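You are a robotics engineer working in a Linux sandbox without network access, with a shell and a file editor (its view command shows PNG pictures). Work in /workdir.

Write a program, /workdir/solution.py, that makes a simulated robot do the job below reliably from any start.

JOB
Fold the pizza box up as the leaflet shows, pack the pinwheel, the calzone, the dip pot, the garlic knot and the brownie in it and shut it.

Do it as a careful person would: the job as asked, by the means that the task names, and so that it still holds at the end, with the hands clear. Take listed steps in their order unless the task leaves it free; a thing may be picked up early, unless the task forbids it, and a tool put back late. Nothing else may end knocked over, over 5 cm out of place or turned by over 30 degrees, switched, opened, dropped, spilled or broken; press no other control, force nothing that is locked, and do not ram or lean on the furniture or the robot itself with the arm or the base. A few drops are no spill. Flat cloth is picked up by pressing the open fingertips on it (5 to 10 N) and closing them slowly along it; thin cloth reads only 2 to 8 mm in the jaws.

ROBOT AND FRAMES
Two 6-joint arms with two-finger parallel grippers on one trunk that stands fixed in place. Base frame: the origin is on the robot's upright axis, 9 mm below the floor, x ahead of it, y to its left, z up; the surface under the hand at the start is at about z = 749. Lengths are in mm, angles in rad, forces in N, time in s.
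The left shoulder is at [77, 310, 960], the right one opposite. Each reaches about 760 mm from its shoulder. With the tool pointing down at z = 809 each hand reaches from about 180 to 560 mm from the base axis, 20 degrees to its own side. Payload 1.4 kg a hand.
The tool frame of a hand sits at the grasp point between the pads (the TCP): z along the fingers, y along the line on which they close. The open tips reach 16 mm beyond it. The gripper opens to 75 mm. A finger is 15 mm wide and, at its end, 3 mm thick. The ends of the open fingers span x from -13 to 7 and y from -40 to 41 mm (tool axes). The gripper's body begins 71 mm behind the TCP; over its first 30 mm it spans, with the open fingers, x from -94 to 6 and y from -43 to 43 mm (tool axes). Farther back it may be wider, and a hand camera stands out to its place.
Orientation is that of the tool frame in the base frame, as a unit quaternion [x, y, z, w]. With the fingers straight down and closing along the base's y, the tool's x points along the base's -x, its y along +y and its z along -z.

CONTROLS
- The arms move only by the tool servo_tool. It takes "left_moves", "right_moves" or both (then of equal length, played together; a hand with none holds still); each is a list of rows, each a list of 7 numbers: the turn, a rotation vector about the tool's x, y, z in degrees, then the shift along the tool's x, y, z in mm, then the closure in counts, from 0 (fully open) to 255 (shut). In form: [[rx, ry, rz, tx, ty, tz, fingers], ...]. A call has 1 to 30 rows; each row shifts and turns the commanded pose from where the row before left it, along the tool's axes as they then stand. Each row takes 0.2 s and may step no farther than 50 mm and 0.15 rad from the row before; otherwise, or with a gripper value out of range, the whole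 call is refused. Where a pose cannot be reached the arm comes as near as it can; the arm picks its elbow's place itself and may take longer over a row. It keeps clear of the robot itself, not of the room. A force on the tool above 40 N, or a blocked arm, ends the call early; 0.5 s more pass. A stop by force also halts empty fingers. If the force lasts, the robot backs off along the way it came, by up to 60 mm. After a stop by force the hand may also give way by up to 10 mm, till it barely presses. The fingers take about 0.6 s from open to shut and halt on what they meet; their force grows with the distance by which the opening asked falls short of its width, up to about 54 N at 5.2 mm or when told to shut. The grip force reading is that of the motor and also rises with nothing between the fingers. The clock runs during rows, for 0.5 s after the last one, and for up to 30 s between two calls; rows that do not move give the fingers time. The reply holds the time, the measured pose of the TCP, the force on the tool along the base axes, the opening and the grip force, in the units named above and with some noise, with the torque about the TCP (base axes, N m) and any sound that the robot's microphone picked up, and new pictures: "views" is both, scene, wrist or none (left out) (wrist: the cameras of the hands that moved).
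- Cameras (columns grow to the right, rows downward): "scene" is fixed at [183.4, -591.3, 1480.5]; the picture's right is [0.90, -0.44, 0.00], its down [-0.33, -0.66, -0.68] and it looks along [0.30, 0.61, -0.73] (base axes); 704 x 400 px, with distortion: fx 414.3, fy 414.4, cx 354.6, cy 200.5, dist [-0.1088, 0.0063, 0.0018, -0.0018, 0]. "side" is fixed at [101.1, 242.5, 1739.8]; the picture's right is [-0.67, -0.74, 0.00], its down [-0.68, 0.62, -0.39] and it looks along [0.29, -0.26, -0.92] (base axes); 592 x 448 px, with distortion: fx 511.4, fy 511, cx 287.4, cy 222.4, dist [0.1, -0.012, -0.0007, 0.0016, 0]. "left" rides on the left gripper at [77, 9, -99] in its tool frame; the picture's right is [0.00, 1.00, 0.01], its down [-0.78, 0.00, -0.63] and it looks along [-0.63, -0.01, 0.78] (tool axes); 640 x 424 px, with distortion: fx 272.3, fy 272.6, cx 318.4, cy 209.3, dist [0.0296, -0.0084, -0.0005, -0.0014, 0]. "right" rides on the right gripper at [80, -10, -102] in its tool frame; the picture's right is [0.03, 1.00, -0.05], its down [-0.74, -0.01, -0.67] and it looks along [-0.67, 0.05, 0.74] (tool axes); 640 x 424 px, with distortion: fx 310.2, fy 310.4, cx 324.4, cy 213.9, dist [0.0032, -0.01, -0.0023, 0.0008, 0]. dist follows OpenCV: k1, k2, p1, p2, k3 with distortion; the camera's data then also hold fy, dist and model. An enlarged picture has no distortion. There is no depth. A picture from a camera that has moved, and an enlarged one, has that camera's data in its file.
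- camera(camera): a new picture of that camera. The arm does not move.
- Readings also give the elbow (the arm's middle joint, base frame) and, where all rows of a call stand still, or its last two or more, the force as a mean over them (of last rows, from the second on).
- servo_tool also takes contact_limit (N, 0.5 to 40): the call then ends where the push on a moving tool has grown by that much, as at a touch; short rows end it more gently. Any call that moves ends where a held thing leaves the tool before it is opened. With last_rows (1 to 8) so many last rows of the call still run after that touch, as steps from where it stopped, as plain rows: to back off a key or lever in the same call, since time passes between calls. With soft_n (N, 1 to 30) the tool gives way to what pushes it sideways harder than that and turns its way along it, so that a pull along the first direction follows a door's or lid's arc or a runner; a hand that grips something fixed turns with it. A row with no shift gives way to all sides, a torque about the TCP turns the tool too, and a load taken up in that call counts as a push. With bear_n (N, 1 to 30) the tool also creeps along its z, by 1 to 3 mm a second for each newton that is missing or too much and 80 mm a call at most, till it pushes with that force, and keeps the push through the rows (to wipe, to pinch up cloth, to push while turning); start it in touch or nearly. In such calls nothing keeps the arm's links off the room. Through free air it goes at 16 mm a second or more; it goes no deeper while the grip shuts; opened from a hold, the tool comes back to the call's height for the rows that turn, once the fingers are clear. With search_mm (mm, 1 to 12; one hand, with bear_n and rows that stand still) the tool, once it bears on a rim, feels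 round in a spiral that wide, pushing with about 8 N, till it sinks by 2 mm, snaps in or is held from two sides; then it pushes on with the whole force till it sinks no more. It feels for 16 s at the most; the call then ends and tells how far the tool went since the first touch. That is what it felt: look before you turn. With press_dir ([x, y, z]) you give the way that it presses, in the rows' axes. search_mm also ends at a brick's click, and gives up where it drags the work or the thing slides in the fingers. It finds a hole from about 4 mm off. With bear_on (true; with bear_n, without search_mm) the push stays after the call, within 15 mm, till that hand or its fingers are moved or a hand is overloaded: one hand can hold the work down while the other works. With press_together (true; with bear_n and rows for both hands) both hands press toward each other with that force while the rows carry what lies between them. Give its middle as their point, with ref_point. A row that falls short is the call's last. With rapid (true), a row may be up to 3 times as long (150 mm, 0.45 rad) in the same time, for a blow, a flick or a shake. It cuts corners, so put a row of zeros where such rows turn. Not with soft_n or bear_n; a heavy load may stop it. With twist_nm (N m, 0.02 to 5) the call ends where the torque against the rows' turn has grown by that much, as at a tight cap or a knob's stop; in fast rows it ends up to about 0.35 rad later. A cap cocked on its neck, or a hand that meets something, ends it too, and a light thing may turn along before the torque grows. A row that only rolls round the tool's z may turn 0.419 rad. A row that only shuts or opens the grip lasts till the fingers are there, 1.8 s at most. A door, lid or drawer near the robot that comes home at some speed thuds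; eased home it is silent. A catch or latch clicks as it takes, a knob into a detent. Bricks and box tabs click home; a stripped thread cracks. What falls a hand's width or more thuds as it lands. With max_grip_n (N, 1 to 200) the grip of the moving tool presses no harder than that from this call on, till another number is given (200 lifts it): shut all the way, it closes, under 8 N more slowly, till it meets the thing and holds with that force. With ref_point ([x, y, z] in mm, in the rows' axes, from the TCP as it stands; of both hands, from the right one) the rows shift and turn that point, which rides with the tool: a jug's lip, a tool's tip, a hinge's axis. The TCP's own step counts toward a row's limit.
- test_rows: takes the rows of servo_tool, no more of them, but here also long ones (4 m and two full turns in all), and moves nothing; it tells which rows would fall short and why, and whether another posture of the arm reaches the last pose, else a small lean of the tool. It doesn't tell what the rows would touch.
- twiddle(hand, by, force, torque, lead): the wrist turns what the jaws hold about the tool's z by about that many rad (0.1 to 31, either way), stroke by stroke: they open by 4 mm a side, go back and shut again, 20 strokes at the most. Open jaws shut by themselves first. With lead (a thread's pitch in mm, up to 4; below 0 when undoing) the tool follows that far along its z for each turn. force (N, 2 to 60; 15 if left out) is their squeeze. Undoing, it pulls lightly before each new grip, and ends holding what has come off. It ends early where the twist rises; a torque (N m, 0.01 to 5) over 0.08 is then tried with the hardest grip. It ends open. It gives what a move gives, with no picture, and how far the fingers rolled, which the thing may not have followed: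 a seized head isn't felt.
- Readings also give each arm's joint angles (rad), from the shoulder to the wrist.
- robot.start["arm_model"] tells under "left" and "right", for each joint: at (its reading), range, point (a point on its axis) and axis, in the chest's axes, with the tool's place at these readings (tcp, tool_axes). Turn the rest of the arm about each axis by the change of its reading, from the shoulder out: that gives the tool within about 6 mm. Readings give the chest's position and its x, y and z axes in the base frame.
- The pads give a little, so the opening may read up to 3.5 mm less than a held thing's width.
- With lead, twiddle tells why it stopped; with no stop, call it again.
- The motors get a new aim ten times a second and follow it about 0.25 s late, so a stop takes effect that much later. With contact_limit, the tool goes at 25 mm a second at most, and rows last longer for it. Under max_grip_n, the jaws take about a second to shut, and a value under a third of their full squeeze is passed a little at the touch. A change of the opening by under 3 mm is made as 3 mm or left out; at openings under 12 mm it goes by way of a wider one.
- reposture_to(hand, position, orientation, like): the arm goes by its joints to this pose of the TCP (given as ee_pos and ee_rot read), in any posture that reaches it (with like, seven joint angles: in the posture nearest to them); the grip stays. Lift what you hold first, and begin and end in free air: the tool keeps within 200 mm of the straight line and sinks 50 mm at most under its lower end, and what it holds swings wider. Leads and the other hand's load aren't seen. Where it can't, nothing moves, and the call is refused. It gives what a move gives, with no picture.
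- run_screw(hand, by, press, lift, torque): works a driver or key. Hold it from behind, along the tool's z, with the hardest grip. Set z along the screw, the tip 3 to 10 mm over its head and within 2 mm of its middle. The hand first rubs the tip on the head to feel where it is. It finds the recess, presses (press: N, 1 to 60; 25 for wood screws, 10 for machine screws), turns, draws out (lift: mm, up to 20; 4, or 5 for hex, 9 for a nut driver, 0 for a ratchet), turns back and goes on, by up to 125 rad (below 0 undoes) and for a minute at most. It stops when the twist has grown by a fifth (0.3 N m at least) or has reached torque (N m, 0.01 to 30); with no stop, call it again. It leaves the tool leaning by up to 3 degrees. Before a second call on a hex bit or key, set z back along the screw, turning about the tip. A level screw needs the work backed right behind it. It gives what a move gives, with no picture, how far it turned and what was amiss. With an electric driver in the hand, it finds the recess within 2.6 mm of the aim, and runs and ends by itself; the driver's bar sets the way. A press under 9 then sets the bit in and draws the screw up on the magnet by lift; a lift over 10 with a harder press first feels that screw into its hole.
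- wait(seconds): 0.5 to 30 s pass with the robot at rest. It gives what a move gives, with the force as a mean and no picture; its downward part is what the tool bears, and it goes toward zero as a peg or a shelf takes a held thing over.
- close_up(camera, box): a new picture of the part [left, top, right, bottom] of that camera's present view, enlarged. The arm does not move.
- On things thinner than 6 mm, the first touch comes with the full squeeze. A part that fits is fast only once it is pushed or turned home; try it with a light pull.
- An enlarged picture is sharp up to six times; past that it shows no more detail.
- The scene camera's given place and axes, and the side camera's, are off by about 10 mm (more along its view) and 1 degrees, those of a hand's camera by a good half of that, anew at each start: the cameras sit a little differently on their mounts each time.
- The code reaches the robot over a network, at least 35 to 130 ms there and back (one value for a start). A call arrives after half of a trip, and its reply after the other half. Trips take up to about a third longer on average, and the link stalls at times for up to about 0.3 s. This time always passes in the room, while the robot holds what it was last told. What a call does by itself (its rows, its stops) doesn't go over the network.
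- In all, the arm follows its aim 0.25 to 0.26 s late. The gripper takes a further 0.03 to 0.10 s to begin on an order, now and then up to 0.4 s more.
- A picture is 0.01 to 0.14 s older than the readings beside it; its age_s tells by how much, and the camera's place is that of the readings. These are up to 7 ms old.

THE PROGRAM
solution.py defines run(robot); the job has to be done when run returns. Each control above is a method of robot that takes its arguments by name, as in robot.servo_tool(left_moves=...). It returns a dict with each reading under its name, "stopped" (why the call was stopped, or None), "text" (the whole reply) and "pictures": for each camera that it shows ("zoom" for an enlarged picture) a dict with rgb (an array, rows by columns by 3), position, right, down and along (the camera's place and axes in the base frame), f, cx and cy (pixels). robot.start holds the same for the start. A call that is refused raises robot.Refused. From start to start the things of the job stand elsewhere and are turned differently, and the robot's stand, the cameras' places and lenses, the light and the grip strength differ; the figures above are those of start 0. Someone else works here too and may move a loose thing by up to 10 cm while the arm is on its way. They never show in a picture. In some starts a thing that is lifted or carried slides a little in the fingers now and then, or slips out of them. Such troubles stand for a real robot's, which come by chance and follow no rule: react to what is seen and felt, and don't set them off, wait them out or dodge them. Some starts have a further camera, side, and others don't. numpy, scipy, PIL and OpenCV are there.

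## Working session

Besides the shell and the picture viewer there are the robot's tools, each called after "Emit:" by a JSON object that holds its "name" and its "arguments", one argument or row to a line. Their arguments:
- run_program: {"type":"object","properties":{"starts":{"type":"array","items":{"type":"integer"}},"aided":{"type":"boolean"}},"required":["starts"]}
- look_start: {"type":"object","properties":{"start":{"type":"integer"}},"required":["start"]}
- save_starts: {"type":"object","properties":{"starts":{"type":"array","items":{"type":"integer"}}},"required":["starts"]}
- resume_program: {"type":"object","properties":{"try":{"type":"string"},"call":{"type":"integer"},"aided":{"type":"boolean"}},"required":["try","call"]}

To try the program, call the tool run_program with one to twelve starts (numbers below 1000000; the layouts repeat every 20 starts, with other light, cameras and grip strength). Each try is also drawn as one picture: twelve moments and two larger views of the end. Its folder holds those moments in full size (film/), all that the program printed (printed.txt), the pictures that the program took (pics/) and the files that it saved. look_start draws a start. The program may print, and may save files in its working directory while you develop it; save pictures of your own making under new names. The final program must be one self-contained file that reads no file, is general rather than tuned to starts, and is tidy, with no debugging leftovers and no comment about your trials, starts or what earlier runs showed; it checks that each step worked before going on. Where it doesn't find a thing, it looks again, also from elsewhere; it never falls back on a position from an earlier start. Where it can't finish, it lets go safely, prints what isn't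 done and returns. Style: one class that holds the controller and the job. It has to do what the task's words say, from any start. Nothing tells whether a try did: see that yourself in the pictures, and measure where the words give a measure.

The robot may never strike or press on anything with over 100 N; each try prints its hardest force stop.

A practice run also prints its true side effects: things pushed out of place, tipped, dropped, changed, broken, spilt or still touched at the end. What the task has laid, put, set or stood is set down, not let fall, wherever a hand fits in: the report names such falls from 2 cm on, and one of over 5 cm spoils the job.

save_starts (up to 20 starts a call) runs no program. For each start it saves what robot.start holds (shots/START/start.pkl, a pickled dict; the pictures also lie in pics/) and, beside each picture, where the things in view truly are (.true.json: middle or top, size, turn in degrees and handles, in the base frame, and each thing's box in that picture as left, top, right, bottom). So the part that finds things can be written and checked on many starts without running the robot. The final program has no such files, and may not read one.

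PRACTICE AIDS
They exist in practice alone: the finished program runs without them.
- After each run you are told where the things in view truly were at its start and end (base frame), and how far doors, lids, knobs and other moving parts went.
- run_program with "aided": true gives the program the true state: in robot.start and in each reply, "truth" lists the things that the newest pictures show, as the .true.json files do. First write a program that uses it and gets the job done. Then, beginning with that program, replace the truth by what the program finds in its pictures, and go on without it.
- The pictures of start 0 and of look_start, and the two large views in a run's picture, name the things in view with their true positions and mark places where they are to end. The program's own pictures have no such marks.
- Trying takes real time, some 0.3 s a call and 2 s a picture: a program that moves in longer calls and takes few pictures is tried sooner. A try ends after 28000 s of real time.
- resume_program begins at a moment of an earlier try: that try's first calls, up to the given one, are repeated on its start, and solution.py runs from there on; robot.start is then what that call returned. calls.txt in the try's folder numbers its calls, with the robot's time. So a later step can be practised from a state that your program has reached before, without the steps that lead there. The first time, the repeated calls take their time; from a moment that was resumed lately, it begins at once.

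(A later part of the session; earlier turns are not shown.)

```bash
cd /workdir && cat src/e_vision.py src/g_job.py; cat build.py last.sh; cat dev/devrun.py dev/prim.py dev/lib.py dev/x5.py dev/x6.py dev/x7.py
```

```text
    # ------------------------------------------------------------------ looking at the table

    def viewpoint(self, hand, points, distance, other):
        """A free pose on the hand's own side from which its camera sees points past the fingers."""
        count, uniform, middle = 3000, self.random.uniform, points.mean(0)
        axes = facing(uniform(0, 360, count), uniform(-35, 35, count)) @ rx(uniform(-30, 30, count))
        lens, aim = self.camera_pose(hand, NONE, axes, self.errors[hand])
        rays = apply(aim, unit(uniform([-0.4, -0.4, 1], [0.4, -0.1, 1], (count, 3))))
        tips = middle - lens - rays * distance * uniform(0.85, 1.15, (count, 1))
        seen = (points - (tips + lens)[:, None]) @ aim
        u, v = np.abs(seen[..., 0] / seen[..., 2]), seen[..., 1] / seen[..., 2]
        shown = np.mean((u < 0.95) & (v > -0.62) & (v < np.where(u < 0.18, 0.3, np.where(u > 0.6, 0.05, -0.13))), 1)
        q = inverse(hand, tips, axes)
        scores = shown - 0.6 * rays[:, 2] - 0.05 * np.abs(q - self.joints(hand)).max(1)
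        wrists = tips - axes @ (TCP + TIP)
        aside = np.minimum(tips[:, 1] * SIDE[hand], wrists[:, 1] * SIDE[hand]) - middle[1] * SIDE[hand]
        order = np.argsort(-scores + 9 * (slack(q) < 0.2) + 9 * (aside < (-150 if other else 110)))[:80]
        gaps = self.clearance(hand, tips[order], axes[order], OPEN, other or self.parking(OTHER[hand]))
        hidden = behind_balls(self.fixed["scene"]["position"], points, arm_balls(hand, tips[order], axes[order], OPEN))
        best = order[np.argmax(scores[order] - 0.4 * hidden.mean(1) + 0.1 * np.minimum(gaps, 18))]
        return tips[best], axes[best]

    def look_around(self, points, distance):
        """Pictures of points from the cameras of both hands and from the fixed ones."""
        self.opening = {hand: OPEN for hand in SIDE}
        for _ in range(6):
            with suppress(Trouble):
                self.swing({hand: self.viewpoint(hand, points, distance, None) for hand in SIDE}, rest=2)
                break
        return [self.look(hand) for hand in SIDE] + [self.look(name, points) for name in self.fixed]

    def in_sight(self, view, points):
        """The pixels of points, and which of them are in the picture and not behind an arm."""
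        pixels, inside = project(view, points)
        hidden = behind_balls(view["position"], points.reshape(-1, 3), view["arms"])
        return pixels, inside & ~hidden.reshape(inside.shape)

    def bare_table(self, view, grid):
        """For points on the table: from 0 where a view shows card or metal to 1 for wood, and a weight."""
        rgb = cv2.GaussianBlur(view["rgb"].astype(np.float32), (0, 0), 1.0)
        warmth = np.log((rgb[..., 0] + 25) / (rgb[..., 2] + 25))

        def typical(offset):
            pixels, seen = self.in_sight(view, folded(self.box, EDGE_POINTS + offset * EDGE_NORMALS))
            return np.median(sample(warmth, pixels[seen])) if seen.sum() > 30 else 0.0

        card = typical(-12)
        contrast = max(typical(12) - card, 0.001)
        pixels, seen = self.in_sight(view, grid)
        return np.clip((sample(warmth, pixels) - card) / (0.8 * contrast), 0, 1), seen * contrast ** 2

    def map_table(self, views):
        """Find the tray, the leaflet that stands behind it, and the table's edge."""
        cell = 3.0
        grid = np.moveaxis(np.mgrid[300:900:cell, -600:600:cell, 0:1], 0, -1)[:, :, 0] + self.box["z"] * UP
        plans, weights = np.swapaxes([self.bare_table(view, grid + 3 * UP) for view in views], 0, 1)
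        wood = (np.sum(plans * weights, 0) + 0.002) / (np.sum(weights, 0) + 0.003)
        frames, spots = panel_frames(self.box), np.dstack([grid, np.full(wood.shape, 3.0)])
        wood[np.min([panel_gaps(spots, frames, name) for name in PANELS], 0) < 0] = 1
        wood = cv2.GaussianBlur(np.float32(wood), (0, 0), 1.0)

        def step(points, normal):
            inner, outer = (sample(wood.T, (points + side * normal - grid[0, 0]) / cell) for side in (-5, 5))
            return np.mean(outer - inner, -1)

        best, rim = (-np.inf,), np.moveaxis(np.mgrid[-180:181:cell, -270:271:cell, 0:1], 0, -1)[:, :, 0]
        for yaw in np.arange(-36, 36.1, 1.0):
            out = np.max(np.abs(rim @ rz(yaw))[..., :2] - [46, 210], -1)
            pattern = (out > 0) * (out < 15) * 1.0 - (out < 0) * (out > -18)
            _, score, _, (j, i) = cv2.minMaxLoc(cv2.filter2D(wood - 1, -1, np.float32(pattern)))
            best = max(best, (score, yaw, i, j))
        axes, middle, half = rz(best[1]), grid[best[2:]].copy(), np.array([46.0, 210.0, 30.0])
        for k, reach in ((1, 60), (0, 15)):
            line = np.linspace(-0.8, 0.8, 25)[:, None] * half[1 - k] * axes[:, 1 - k]
            sizes = half[k] + np.arange(-reach, reach + 1)
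            low, high = (sizes[step(middle + line + sizes[:, None, None] * way, way).argmax()]
                         for way in (-axes[:, k], axes[:, k]))
            middle, half[k] = middle + (high - low) / 2 * axes[:, k], (high + low) / 2
        self.blocks["tray"] = (middle, axes, half)
        self.table_edge = (axes[:, 0], np.min(folded(self.box) @ axes[:, 0]))
        line = np.linspace(-220, 220, 45)[:, None] * ALONG
        foot, turn = max(((middle + (half[0] + gap) * axes[:, 0], rz(best[1] + yaw))
                          for gap in range(8, 120, 3) for yaw in range(-20, 21)),
                         key=lambda edge: step(edge[0] + line @ edge[1].T, -edge[1][:, 0]))
        self.blocks["leaflet"] = (foot + turn @ ry(14) @ [100, 0, 0], turn @ ry(14), np.array([100.0, 330.0, 380.0]))
        self.keep("wood", wood)
        self.note("tray", middle, best[1], half, "leaflet", (foot - middle) @ axes[:, 0] - half[0])

    def survey_table(self):
        strip = np.array([self.at(x, y, 0) for x in (110, 230, 330) for y in range(-200, 401, 100)])
        self.map_table([self.look(name) for name in self.fixed] + self.look_around(strip, 380)[:2])

    def observe(self):
        """Measure where the box stands and how far each panel is folded."""
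        self.track_box(self.look_around(folded(self.box)[::12], 370))

    # ------------------------------------------------------------------ making room

    def margins(self, routine, shapes, places):
        """The room that a routine and these shapes of the box have with the box at each of places."""
        turns, margins = rz(places[:, 3]), np.full(len(places), 99.0)
        normal, edge = self.table_edge
        ends = places[:, None, :3] + np.array([[0, -130, 0], [0, 130, 0]]) @ np.swapaxes(turns, 1, 2)
        margins = np.minimum(margins, np.min(ends @ normal, 1) - edge - 65)
        for shape in shapes:
            margins = np.minimum(margins, self.box_room(shape, places))
        for part in routine:
            for tip, axes, *load in part["stops"][::-1][::1 + len(part["stops"]) // 6]:
                alive = margins > min(-15, margins.max() - 1)
                tips = places[alive, :3] + turns[alive] @ tip
                room = self.room(part["hand"], tips, turns[alive] @ axes, part["opening"], [turns[alive] @ v for v in load])
                margins[alive] = np.minimum(margins[alive], room)
        return margins

    def box_room(self, shape, places):
        """How far the box is from the things round it, at each of places."""
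        points = folded({**shape, **dict.fromkeys(PLACE, 0.0)})[::5]
        points = places[:, None, :3] + points @ np.swapaxes(rz(places[:, 3]), 1, 2)
        balls = np.dstack([points, np.zeros(points.shape[:2])])
        return np.min([block_gaps(balls, block) for block in self.blocks.values()] + [530 - np.abs(points[..., 1])], (0, 2))

    def arrange(self, options, shapes):
        """Choose one of the routines that options gives; move the box first if none has room."""
        for enough in (12, 6, 3, 0, -4):
            here, routines = np.array([[self.box[k] for k in PLACE]]), options()
            forms = [self.box] + [{**self.box, **shape} for shape in shapes]
            margins = [self.margins(routine, forms, here)[0] for routine in routines]
            self.note("margins", margins)
            if max(margins) >= enough:
                return routines[np.argmax(margins)]
            shifts = np.r_[self.random.normal(0, [45, 110, 0, 12], (3000, 4)), self.random.normal(0, [15, 30, 0, 4], (700, 4))]
            locked = self.box["inner wall"] > 45
            carrying = self.margins(held([]) if locked else sliding(0), [], here + shifts)
            on_the_way = np.min([self.box_room(self.box, here + shifts * k) for k in (0.2, 0.4, 0.6, 0.8)], 0)
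            shifts = shifts[(carrying > 2) & (on_the_way > min(5, self.box_room(self.box, here)[0] - 1))]
            there = np.max([self.margins(routine, forms, here + shifts) for routine in routines], 0)
            best = np.argmax(np.minimum(there, 20) - np.linalg.norm(shifts * [1, 1, 0, 3], axis=1) / 25)
            self.note("move", here[0], "by", shifts[best], there[best])
            if there[best] > max(margins) + 2:
                (self.carry if locked else self.slide)(here[0] + shifts[best])
                self.observe()
        raise Trouble("there is no room to work on the box")

    def slide(self, place):
        """Slide the open blank to a place under the shut fingertips of both hands."""
        start = np.array([self.box[k] for k in PLACE])
        self.begin(sliding(10))
        count = int(np.linalg.norm((place - start) * [1, 1, 0, 3]) / 12) + 2
        ways = {hand: [] for hand in SIDE}
        for values in np.linspace(start, place, count):
            self.box.update(zip(PLACE, values))
            for part in sliding(10):
                ways[part["hand"]].append(self.placed(part["stops"])[-1])
        drags = {hand: 5 * (way[-1][0] - way[0][0]) / max(np.linalg.norm(way[-1][0] - way[0][0]), 10)
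                 for hand, way in ways.items()}
        goals = {hand: way[-1][0] for hand, way in ways.items()}
        for _ in range(5):
            self.play({hand: self.track(hand, [(tip, axes, force + drags[hand], NONE) for tip, axes, force, _ in way], 25, 3)
                       for hand, way in ways.items()})
            misses = {hand: (goals[hand] - self.pose(hand)[0]) * [1, 1, 0] for hand in SIDE}
            self.note("  slide", misses)
            if max(map(np.linalg.norm, misses.values())) < 5:
                break
            ways = {hand: [(way[-1][0] + 0.7 * misses[hand], *way[-1][1:])] for hand, way in ways.items()}
        ends = {hand: self.pose(hand) for hand in SIDE}
        self.play({hand: self.track(hand, [(tip, axes, -10 * UP, NONE), (tip, axes), (tip + 90 * UP, axes)], 20, 0)
                   for hand, (tip, axes) in ends.items()})

    def carry(self, place):
        """Carry the box to a place by its front wall."""
        start = np.array([self.box[k] for k in PLACE])
        self.begin(gripping("right", FRONT_GRIP, leaning(0)))
        way = []
        for values in np.linspace(start, place, 5):
            self.box.update(zip(PLACE, values))
            way += self.placed([stop(FRONT_GRIP + 4 * UP, leaning(0))])
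        self.move("right", *way, step=12, rest=1)
        self.perform(releasing("right", FRONT_GRIP, leaning(0)))

    def begin(self, routine):
        self.approach(routine)
        self.perform(routine)

    # ------------------------------------------------------------------ folding

    def crease(self, name, options, top, wanted, passable, shapes=()):
        """Bend a panel to top, and then as much farther as it takes for it to stay at the angle wanted."""
        for attempt in range(5):
            if self.box[name] >= (wanted - 4 if attempt < 2 else passable):
                return
            self.begin(self.arrange(lambda: options(top), shapes))
            self.observe()
            if self.box[name] > wanted - 25:
                top += np.clip(1.2 * (wanted - self.box[name]), 0, 10)
        if self.box[name] < passable:
            raise Trouble(f"the {name} does not stay folded")

    def fold_sides(self):
        for name in ("far side", "near side"):
            self.crease(name, lambda top: [fold_side(hand, name, self.box, top) for hand in SIDE], 147, 88, 80)
            self.mark(name)

    def fold_ears(self):
        for name in ("far back ear", "near back ear", "near front ear", "far front ear"):
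            self.crease(name, lambda top: [fold_ear(name, self.box, top)], 150, 87, 72)
            self.mark(name)

    def lock_front(self):
        routine = self.arrange(lambda: [sum(fold_front(wall), []) for wall in (-1, 1)], [])
        self.begin(routine[:-2])
        self.mark("rolled")
        self.heard = ""
        for lean in (0, -5, -10, -15, 5, -8, 8, -15):
            self.perform([act("right", SHUT, stop((0, -98, 10), leaning(lean)), step=8, rest=1)])
            if self.heard.count("click") > 1:
                break
        self.perform(releasing("right", np.array([0, -98, 14]), leaning(0)) + routine[-2:])
        self.observe()
        self.mark("locked")

    def fold_lid(self):
        raised = [{"back wall": angle} for angle in (15, 30, 50, 70, 90)]
        self.begin(self.arrange(lambda: [raise_lid()], raised))
        self.observe()
        self.mark("raised")
        for name, top, wanted, passable in (("near wing", 157, 89, 83), ("far wing", 157, 89, 83), ("flap", 100, 56, 45)):
            self.crease(name, lambda top: [held(fold_lid_edge(name, self.box, top, tilt)) for tilt in (12, 22, 32)],
                        top, wanted, passable)
            self.mark(name)
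"""build.py EXP [RUN MARK]: dev build.  build.py final: the final program."""
import sys,glob,pickle,base64,zlib,re
src=''.join(open(f).read() for f in sorted(glob.glob('/workdir/src/*.py')))
if sys.argv[1]=='final':
    src=''.join(l for l in src.splitlines(True) if not re.match(r'\s*self\.(note|keep|mark|tr|shot)\(',l))
else:
    st=''
    if len(sys.argv)>2:
        d=glob.glob(f'/workdir/runs/{sys.argv[2]}*')[0]; k=pickle.load(open(d+'/kept.pkl','rb'))['mark '+sys.argv[3]]
        print('resume',d.split('/')[-1],'call',k['n']); st=base64.b64encode(zlib.compress(pickle.dumps(k))).decode()
    src+=f'\nSTATE={st!r}\n'+open('/workdir/dev/devrun.py').read()+open('/workdir/dev/prim.py').read()+open(f'/workdir/dev/{sys.argv[1]}.py').read()
compile(src,'solution.py','exec'); open('/workdir/solution.py','w').write(src)
#!/bin/bash
# last.sh [run]: notes of a run (default newest)
d=$(ls -d /workdir/runs/$1*/ | sort | tail -1); echo $d; cat $d/notes.txt | python3 -c "
import sys,re
o=''
for l in sys.stdin:
    m=re.search(r'insist \[(.*)\]',l)
    if m: o+=' '+','.join(m[1].split())
    else: print(re.sub(r' \d+s\]',']',l.rstrip()).replace(' w75.0 g0','').replace('r[0 0 0] ','')[:${W:-150}],o); o=''
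"


import pickle, time, base64, zlib, traceback, copy
np.set_printoptions(precision=1, suppress=True, linewidth=220)
TRUE = {'left side':'near side','right side':'far side','left front ear':'near front ear','right front ear':'far front ear','left back ear':'near back ear','right back ear':'far back ear','front wall':'front wall','wall top':'wall top','inner wall':'inner wall','back wall':'back wall','lid':'lid','left lid wing':'near wing','right lid wing':'far wing','lid flap':'flap'}
def strip(o):
    if isinstance(o, dict): return {k: (np.zeros(v.shape[:2]+(0,), np.uint8) if k == 'rgb' else strip(v)) for k, v in o.items()}
    if isinstance(o, (list, tuple)): return type(o)(strip(v) for v in o)
    return copy.deepcopy(o)
def fmt(v):
    if isinstance(v, (float, np.floating)): return '%.2f' % v if abs(v) < 10 else '%.1f' % v
    if isinstance(v, dict): return '{' + ', '.join(f'{k}: {fmt(x)}' for k, x in v.items()) + '}'
    if isinstance(v, (list, tuple)): return '[' + ', '.join(fmt(x) for x in v) + ']'
    return str(v)
class Tap:
    def __init__(s, robot):
        s.r = robot; s.start = robot.start; s.Refused = robot.Refused; s.n = 0; s.log = []; s.truth = {}; s.job = None; s.said = {}
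    def __getattr__(s, name):
        f = getattr(s.r, name)
        def g(**k):
            r = f(**k); s.n += 1
            if name == 'test_rows': return r
            for t in r.get('truth') or []: s.truth[t['name']] = {**t, 'n': s.n}
            s.log.append({**strip(r), 'n': s.n, 'call': name, 'state': s.job.state() if r.get('pictures') else None, 'cmd': dict(s.job.command)})
            extra = [l for l in r['text'].split('\n') if name == 'servo_tool' and not l.startswith(('clock', 'left_', 'right_', 'chest', 'left joints', 'right joints', 'stops so far'))]
            if r.get('stopped') or extra: s.job.note('!!', str(r.get('stopped') or extra)[:110])
            return r
        return g
class Dev(PizzaBoxJob):
    def __init__(s, robot):
        t = Tap(robot); t.job = s; s.kept = {}; s.out = open('notes.txt', 'w')
        super().__init__(t)
        if STATE:
            st = pickle.loads(zlib.decompress(base64.b64decode(STATE))); t.n = st.pop('n'); s.__dict__.update(st)
    def state(s): return {**strip({k: v for k, v in s.__dict__.items() if k not in ('robot', 'kept', 'out')}), 'n': s.robot.n}
    def note(s, *a): print(f'[{s.robot.n} {s.reading["clock"]:.0f}s]', *map(fmt, a), file=s.out, flush=True)
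    def keep(s, k, v): s.kept[k] = strip(v)
    def mark(s, k): s.kept['mark ' + k] = s.state(); s.note('MARK', k)
    def tr(s, tag='', pic=False):
        if pic: s.shot()
        if isinstance(tag, dict):
            h = tag['hand']; p, r = s.pose(h); e = s.local(p) - tag['stops'][-1][0]
            tag = '%s %s e%s r%s w%.1f g%.0f' % (h[0].upper(), np.int32(np.round(s.local(p))), np.int32(np.round(e)), np.int32(np.round(np.degrees(turn_of(s.along(np.eye(3)).T @ r @ tag['stops'][-1][1].T)))), s.width(h), s.reading[h + '_gripper_force'])
            tag = re.sub(r'\[ +', '[', re.sub(' +', ' ', tag))
        T = s.robot.truth; n = s.robot.n; o = []
        if 'pizza box' in T:
            b = T['pizza box']; short = lambda k: ''.join(w[0] for w in k.split()) if k not in ('front wall', 'lid', 'flap') else k.split()[0]
            now = {short(v): T['pizza box ' + k]['now'] for k, v in TRUE.items() if 'pizza box ' + k in T and T['pizza box ' + k]['n'] == n}
            if b['n'] == n: now.update(X=b['centre'][0], Y=b['centre'][1], YAW=b['yaw'], TILT=b.get('tilt', 0))
                if abs(v - s.robot.said.get(k, 0)) > 1.01: s.robot.said[k] = v; o.append('%s=%.0f' % (k, v))
        s.note(tag, '|', *o)
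    def track_box(s, views):
        truebox(s, False); s.tr('seen')
    def shot(s, p=(0, 0, 20), w=420, cams=('scene', 'side')):
        for c in cams:
            v = s.fixed[c]; P = s.at(*p); (u, vv), _ = project(v, P); r = v['f'] * w / 2 / np.linalg.norm(P - v['position']); H, W = v['rgb'].shape[:2]
            s.robot.close_up(camera=c, box=[int(max(0, u - r)), int(max(0, vv - r * .7)), int(min(W, u + r)), int(min(H, vv + r * .7))])
def run(robot):
    j = Dev(robot)
    t0 = time.time()
    try: experiment(j)
    except Exception: j.note('\n'.join([l for l in traceback.format_exc().split('\n') if '^^' not in l and not l.startswith('  File')][2:]))
    j.note('real', time.time() - t0, 'cpu', time.process_time())
    pickle.dump(j.robot.log, open('log.pkl', 'wb')); pickle.dump(j.kept, open('kept.pkl', 'wb'))
D=np.radians
FOODS=('pinwheel','calzone','dip pot','garlic knot','brownie')
def from_truth(T,box,n):
    box=dict(box); got=[]
    for k,v in TRUE.items():
        t=T.get('pizza box '+k)
        if t and t['n']>=n: box[v]=t['now']; got.append((v,t['pivot']))
    b=T['pizza box']; free=[k for k in ('back wall','lid','near side','far side','front wall','wall top') if k not in dict(got)]
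    def res(x):
        F=panel_frames({**box,**dict(zip([*PLACE,*free],x))}); w=1 if b['n']>=n else .01
        return np.concatenate([F[v][0]@[*PANELS[v][1],1.5]+F[v][1]-p for v,p in got]+[w*(x[:3]+[0,0,1.5]-b['centre']),[w*(x[3]-b['yaw'])],.02*(x[4:]-[box[k] for k in free])])
    box.update(zip([*PLACE,*free],least_squares(res,[*b['centre'],b['yaw'],*[box[k] for k in free]],loss='soft_l1').x)); return box
def truebox(j,look=True):
    if look: j.look('side')
    t=from_truth(j.robot.truth,j.box,j.robot.n-3)
    if not hasattr(j,'off'): j.off=np.array([j.box[k]-t[k] for k in PLACE]); j.note('off',j.off); j.z0=j.box['z']
    j.box.update(t); j.box.update(zip(PLACE,j.off+[t[k] for k in PLACE]),z=j.z0)
import glob,pickle,json,os,sys
exec(''.join(open(f).read() for f in sorted(glob.glob('/workdir/src/*.py'))))
np.set_printoptions(precision=2,suppress=True,linewidth=200)
PizzaBoxJob.note=lambda s,*a:print(*a)
PizzaBoxJob.keep=PizzaBoxJob.mark=PizzaBoxJob.tr=lambda s,*a,**k:None
class Fake:
    def __init__(s,st): s.start=st
def from_start(n): return PizzaBoxJob(Fake(pickle.load(open(f'/workdir/shots/{n}/start.pkl','rb'))))
def true_start(n):
    return {t['name']:t for f in glob.glob(f'/workdir/shots/{n}/pics/*.true.json') for t in json.load(open(f))['things']}
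def rundir(run): return glob.glob(f'/workdir/runs/{run}*')[0]
def kept(run): return pickle.load(open(rundir(run)+'/kept.pkl','rb'))
def from_state(st):
    import copy
    j=PizzaBoxJob.__new__(PizzaBoxJob); j.__dict__.update(copy.deepcopy(st)); return j
def load(run):
    d=rundir(run); log=pickle.load(open(d+'/log.pkl','rb'))
    fs=[f for f in sorted(glob.glob(d+'/pics/*.png'),key=lambda f:int(os.path.basename(f).split('_')[0])) if '/000_' not in f][::-1]
    for e in log[::-1]:
        for k,p in (e.get('pictures') or {}).items():
            f=next(f for f in fs if f.endswith(k+'.png')); fs.remove(f)
            p['rgb']=cv2.imread(f)[:,:,::-1].copy(); p['file']=f
    return log
D=np.radians
def views_of(run,first=0,last=10**9):
    out=[]
    for e in load(run):
        if e.get('pictures') and first<=e['n']<=last:
            j=from_state(e['state']); k,p=next(iter(e['pictures'].items()))
            name=k if k!='zoom' else min(j.fixed,key=lambda c:np.linalg.norm(j.fixed[c]['position']-p['position']))
            class R:
                def camera(s,camera): return {'pictures':{camera:p}}
            j.robot=R(); out.append({**j.look(name),'n':e['n'],'truth':e.get('truth'),'job':j,'zoom':k=='zoom'})
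    return out
def experiment(j):
    j.calibrate(); truebox(j); j.mark('cal')
    T=dict(j.robot.truth); F=np.array([T[k]['centre'] for k in FOODS if k in T]); z=j.box['z']
    for c in j.fixed: j.look(c,np.r_[F+[60,60,0],F-[60,60,0]])
    mid=F.mean(0); out=np.linalg.svd(F[:,:2]-mid[:2])[2][1]; out=np.r_[out*np.sign(out[0]),0]
    def free(h,tip,R,w=60):
        b=hand_balls(tip,R,w); return (slack(j.motor_angles(h,tip,R))>.05)&(((b[...,:3]-mid)@out+b[...,3]-.25*(b[...,2]-z)).max(-1)<45)&((b[...,2]-b[...,3])[...,62:].min(-1)>z+10)
    rng=np.random.default_rng(0)
    for h,ks in (('left',(4,3,2)),('right',(0,1,2))):
        for k in ks:
            f=F[np.argsort(F[:,1])[k]]; N=4000
            tip=f+rng.uniform([-250,-200,90],[50,200,200],(N,3)); R=facing(rng.uniform(0,360,N),rng.uniform(-30,40,N))@rx(rng.uniform(-30,30,N))
            c,A=j.camera_pose(h,tip,R,j.errors[h]); d=unit(f-c); v=apply(np.swapaxes(A,1,2),d)
            ok=free(h,tip,R)&(abs(v[:,0]/v[:,2])<.5)&(v[:,1]/v[:,2]>-.45)&(v[:,1]/v[:,2]<-.15)&(v[:,2]>0)
            if not ok.any(): j.note('no view'); continue
            i=np.argmax(ok*-d[:,2]); j.swing({h:(tip[i],R[i])},rest=2); j.look(h); j.note('view',np.degrees(np.arccos(-d[i,2])))
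        j.park(h)
    H=np.arange(0,360,5.); P=np.arange(0,-56,-5.); R=rz(H)[:,None]@facing(0,P)[None]
    for k in FOODS:
        j.look('side'); t=j.robot.truth[k]; p=np.array([*(t['centre'][:2]+j.off[:2]),z+9]); best=[]
        m={'calzone':180,'brownie':90}.get(k,1); mis=abs((H-t['yaw']+m/2)%m-m/2)[:,None]
        for h in SIDE:
            tip=p+8*R[...,2]*[1,1,0]; cost=np.where(free(h,tip,R)&free(h,tip+70*UP,R),mis-.5*P,1e9); i=np.unravel_index(cost.argmin(),cost.shape); best.append((cost[i],h,i))
        cost,h,i=min(best); j.note(k,t['centre'],t['yaw'],h,'cost',cost,H[i[0]],P[i[1]])
        if cost>1e8: continue
        r=R[i]; g=tip[i]; j.opening[h]=70; j.swing({h:(g+70*UP,r)},rest=1); j.look(h); t2=j.robot.truth[k]
        if np.hypot(*(np.array(t2['centre'])-t['centre'])[:2])>6: j.note('MOVED at hover',t2); j.park(h); continue
        j.move(h,(g,r),step=10,rest=1); j.look(h); t2=j.robot.truth[k]; e=j.pose(h)[0]-g
        if np.hypot(*(np.array(t2['centre'])-t['centre'])[:2])>6: j.note('MOVED low',t2)
        j.opening[h]=SHUT; j.move(h,(g,r),rest=8,squeeze=4.5); w=j.width(h); gf=j.reading[h+'_gripper_force']
        j.move(h,(g+70*UP,r),step=12,squeeze=4.5); j.look(h); j.note('  e',e,'w',w,j.width(h),gf,j.robot.truth[k]['centre'],j.robot.truth[k].get('tilt'))
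        j.move(h,(g+1*UP,r),step=10,rest=1,squeeze=4.5); j.opening[h]=min(75,w+15); j.move(h,(g+UP,r),rest=2); j.move(h,(g+70*UP,r)); j.park(h)
    for c in j.fixed: j.look(c)
    truebox(j); h='right'; R=rx(0)@facing(180); b0=dict(j.box)
    r=[act(h,OPEN,stop((0,40,60),R),stop((0,40,6),R),stop((0,40,4),R,force=-3*UP),stop((0,40,4),R,force=-8*UP),rest=1)]
    j.approach(r); j.perform(r)
    j.box.update(x=b0['x']-15,y=b0['y']-40,yaw=b0['yaw']-4); want=dict(j.box); j.perform([act(h,OPEN,stop((0,40,4),R,force=-8*UP),step=6,rest=2),act(h,OPEN,stop((0,40,4),R),stop((0,40,60),R))])
    j.park(h); truebox(j); j.note('drag miss',[j.box[k]-want[k] for k in ('x','y','yaw')])
    j.opening={h:SHUT for h in SIDE}; j.swing({h:j.parking(h) for h in SIDE},rest=5); j.note([j.reading[h+'_gripper_force'] for h in SIDE])
def experiment(j):
    j.calibrate(); truebox(j); j.survey_table(); j.mark('cal')
def experiment(j):
    j.fold_sides(); j.fold_ears(); j.lock_front(); j.fold_lid()
```

```bash
cd /workdir; ls runs; ls old
```

```text
002_start0
004_start7
005_start7
006_start7
007_start7
008_start4
009_start4
010_start4
011_start4
012_start4
013_start4
014_start4
015_start7
016_start7
017_start7
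018_start7
019_start7
020_start7
021_start7
022_start7
023_start7
024_start7
025_start7
026_start7
027_start7
028_start7
029_start7
030_start7
031_start7
032_start7
033_start7
034_start7
035_start7
036_start7
037_start7
038_start7
039_start7
040_start7
041_start7
042_start7
043_start7
044_start10
044_start12
044_start9
045_start12
045_start17
046_start17
047_start17
048_start17
dev_v1
src_v1
```

```bash
cd /workdir && ls runs/048_start17 runs/048_start17/film; ls runs/048_start17/pics | wc -l; ls runs/048_start17/pics | tail -20; cat dev/selfcol.py dev/fitself.py dev/p1.py dev/ed.py mont.py
```

```text
runs/048_start17:
calls.txt
film
film.png
kept.pkl
log.pkl
notes.txt
pics
printed.txt
solution.py

runs/048_start17/film:
00_195s.png
01_220s.png
02_249s.png
03_294s.png
04_328s.png
05_365s.png
06_406s.png
07_451s.png
08_501s.png
09_587s.png
10_658s.png
11_694s.png
90
651_zoom.json
651_zoom.png
652_zoom.json
652_zoom.png
711_left.json
711_left.png
712_right.json
712_right.png
713_zoom.json
713_zoom.png
714_zoom.json
714_zoom.png
729_left.json
729_left.png
730_right.json
730_right.png
731_zoom.json
731_zoom.png
732_zoom.json
732_zoom.png
exec(open('/workdir/dev/lib.py').read())
import re,collections
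D=kept('014')['D']; B=[]; A=[]; c=collections.Counter()
for h,p,R,d,o,t in D:
    m=re.search(r'right hand would fall short.*?\(row (\d+): (.*?); short by ([\d.]+) mm and ([\d.]+)',t)
    l='left hand' in t
    c[(bool(o),l,m and m[2],m and int(m[1])>2)]+=1
    if m and int(m[1])>2 and not l:
        e=(p+d*(int(m[1])-2.5),R,o,float(m[3]))
        if 'body' in m[2]: B.append(e)
        elif 'other' in m[2] and o: A.append(e)
if __name__=='__main__':
    for k,v in c.items(): print(k,v)
    for p,R,o,s in sorted(B,key=lambda e:e[0][1])[::2]:
        q=inverse('right',p,R); P=chain('right',q)[2]
        np.set_printoptions(precision=0)
        print(p,'cam',p+R@[88,0,-130],'body',p+R@[-45,0,-100],'wrist',P[4],'j4',P[3], '%.2f'%abs(R[0,1]))
exec(open('/workdir/dev/selfcol.py').read().split("if __name__")[0])
def rod(a,b,r,n,r1=None): return np.linspace([*a,r],[*b,r if r1 is None else r1],n)
P0=dict(fy=14,fz=-60,fx0=-3,fx1=-84,by=30,bz=-82,mr=29,sz=-100,cx=88,cz=-115,cr=16,wl=70,wr=33,jr=35,px=156,pz=852,pl=790)
def balls(hand,q,p,width=75):
    f=np.concatenate([rod((5,1,14),(-1,10,-48),2,8,8),rod((-2,1,14),(-38,7,-30),2,7,7),rod((-48,8,-37),(-84,11,-54),7,4,8),rod((p['fx0'],p['fy'],p['fz']),(p['fx1'],p['fy'],p['fz']),10,7)])+[0,width/2,0,0]
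    b=np.concatenate([f,f*[1,-1,1,1],*[rod((x,-p['by'],p['bz']),(x,p['by'],p['bz']),12,4) for x in (-82,-44,-6)],rod((-44,0,-110),(-44,0,-150),p['mr'],3),rod((0,0,p['sz']),(75,0,p['cz']),7,7),rod((p['cx'],0,p['cz']),(0,0,0),p['cr'],1)])-[*TIP,0]
    tip,r,P,A=chain(hand,q); b[:,:3]=tip+b[:,:3]@r.T
    return np.concatenate([b,rod(P[4],P[4]-p['wl']*A[4],p['wr'],4),rod(P[3],P[2],p['jr'],8,30)])
def plate(b,x):
    d=np.stack([b[:,0]-x['px'],np.abs(b[:,1])-440,np.maximum(b[:,2]-x['pz'],x['pl']-b[:,2])],1)
    return np.linalg.norm(np.maximum(d,0),axis=1)+np.minimum(d.max(1),0)-b[:,3]
QB=[inverse('right',p,R) for p,R,o,s in B]; QA=[(inverse('right',p,R),inverse('left',*o)) for p,R,o,s in A]
def res(x,show=False):
    p=dict(zip(P0,x)); r=[]; w=[]
    for q in QB: d=plate(balls('right',q,p),p); r.append(d.min()); w.append(int(d.argmin()))
    for q,ql in QA:
        a=balls('right',q,p); b=balls('left',ql,p); d=np.linalg.norm(a[:,None,:3]-b[:,:3],axis=2)-a[:,3:]-b[:,3]; r.append(d.min()); w.append(tuple(map(int,np.unravel_index(d.argmin(),d.shape))))
    if show: print([(k,int(v)) for k,v in zip(w,r) if abs(v)>8],np.std(r[:len(QB)]),np.std(r[len(QB):]),len(a))
    return np.r_[r,(x-list(P0.values()))/2]
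f=least_squares(res,np.array(list(P0.values()),float),loss='soft_l1',f_scale=4,diff_step=1e-3); print(dict(zip(P0,f.x.round().tolist()))); res(f.x,True)
exec(open('/workdir/dev/lib.py').read())
import time
np.set_printoptions(precision=0)
def sim(j):
    o=[]
    def mv(p): o.append('->(%d,%d,%d)'%(p[0],p[1],p[3])); j.box.update(zip(PLACE,p))
    j.slide=j.carry=mv; j.observe=lambda:None; last=[]
    j.note=lambda *a:last.append(a[1]) if a[0]=='margins' else None
    def A(tag,opt,shapes=(),**after):
        o.append(tag)
        try: j.arrange(opt,shapes); o.append('%d:%.0f'%(np.argmax(last[-1]),max(last[-1])))
        except Trouble: o.append('FAIL %.0f'%max(last[-1]))
        j.box.update(after)
    for n in ('far side','near side'): A(n[0]+'S',lambda:[fold_side(h,n,j.box,149) for h in SIDE],**{n:87,n[:-4]+'back ear':-15,n[:-4]+'front ear':-15})
    for h,e in (('left','back'),('right','front')):
        for n in (f'far {e} ear',f'near {e} ear'): A(n[0]+e[0],lambda:[fold_ear(n,j.box,153)],**{n:87})
    A('front',lambda:[sum(fold_front(w),[]) for w in (-1,1)],**{'front wall':90,'wall top':80,'inner wall':100})
    A('lid',lambda:[raise_lid()],[{"back wall": angle} for angle in (15, 30, 50, 70, 90)],**{'back wall':37,'lid':14})
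    for n,t,w in (('near wing',157,89),('far wing',157,89),('flap',100,58)): A(n,lambda:[held(fold_lid_edge(n,j.box,t,k)) for k in (12,22,32)],**{n:w})
    return ' '.join(o)
if __name__=='__main__':
  for run in sys.argv[1:]:
    t=time.time(); print(run,sim(from_state(kept(run)['mark cal'])),'%.0fs'%(time.time()-t))
import glob
def sub(old,new,count=1):
    fs=[f for f in sorted(glob.glob('/workdir/src/*.py')) if old in open(f).read()]
    assert len(fs)==1,(old,fs); s=open(fs[0]).read(); assert count==0 or s.count(old)==count,(old,s.count(old)); open(fs[0],'w').write(s.replace(old,new))
def cut(a,b,new):
    fs=[f for f in sorted(glob.glob('/workdir/src/*.py')) if a in open(f).read()]
    assert len(fs)==1,(a,fs); s=open(fs[0]).read(); i=s.index(a); k=s.index(b,i+1) if b else len(s); open(fs[0],'w').write(s[:i]+new+s[k:])
import sys
from PIL import Image, ImageDraw
def mont(files,out,cols=2,scale=1.0):
    ims=[Image.open(f).convert('RGB') for f in files]
    ims=[i.resize((int(i.width*scale),int(i.height*scale)),Image.LANCZOS) for i in ims]
    w=max(i.width for i in ims);h=max(i.height for i in ims)
    rows=(len(ims)+cols-1)//cols
    M=Image.new('RGB',(w*cols,h*rows))
    for k,i in enumerate(ims):
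        ImageDraw.Draw(i).text((3,3),'/'.join(files[k].split('/')[-3:]),fill=(255,0,0))
        M.paste(i,((k%cols)*w,(k//cols)*h))
    M.save(out)
if __name__=='__main__':
    mont(sys.argv[4:],sys.argv[1],int(sys.argv[2]),float(sys.argv[3]))
```

```bash
cd /workdir && python3 mont.py /tmp/m.png 2 1 runs/048_start17/pics/729_left.png runs/048_start17/pics/730_right.png runs/048_start17/pics/731_zoom.png runs/048_start17/pics/732_zoom.png; python3 -c "
from PIL import Image
print(Image.open('/tmp/m.png').size)"
```

```text
(1408, 900)
```

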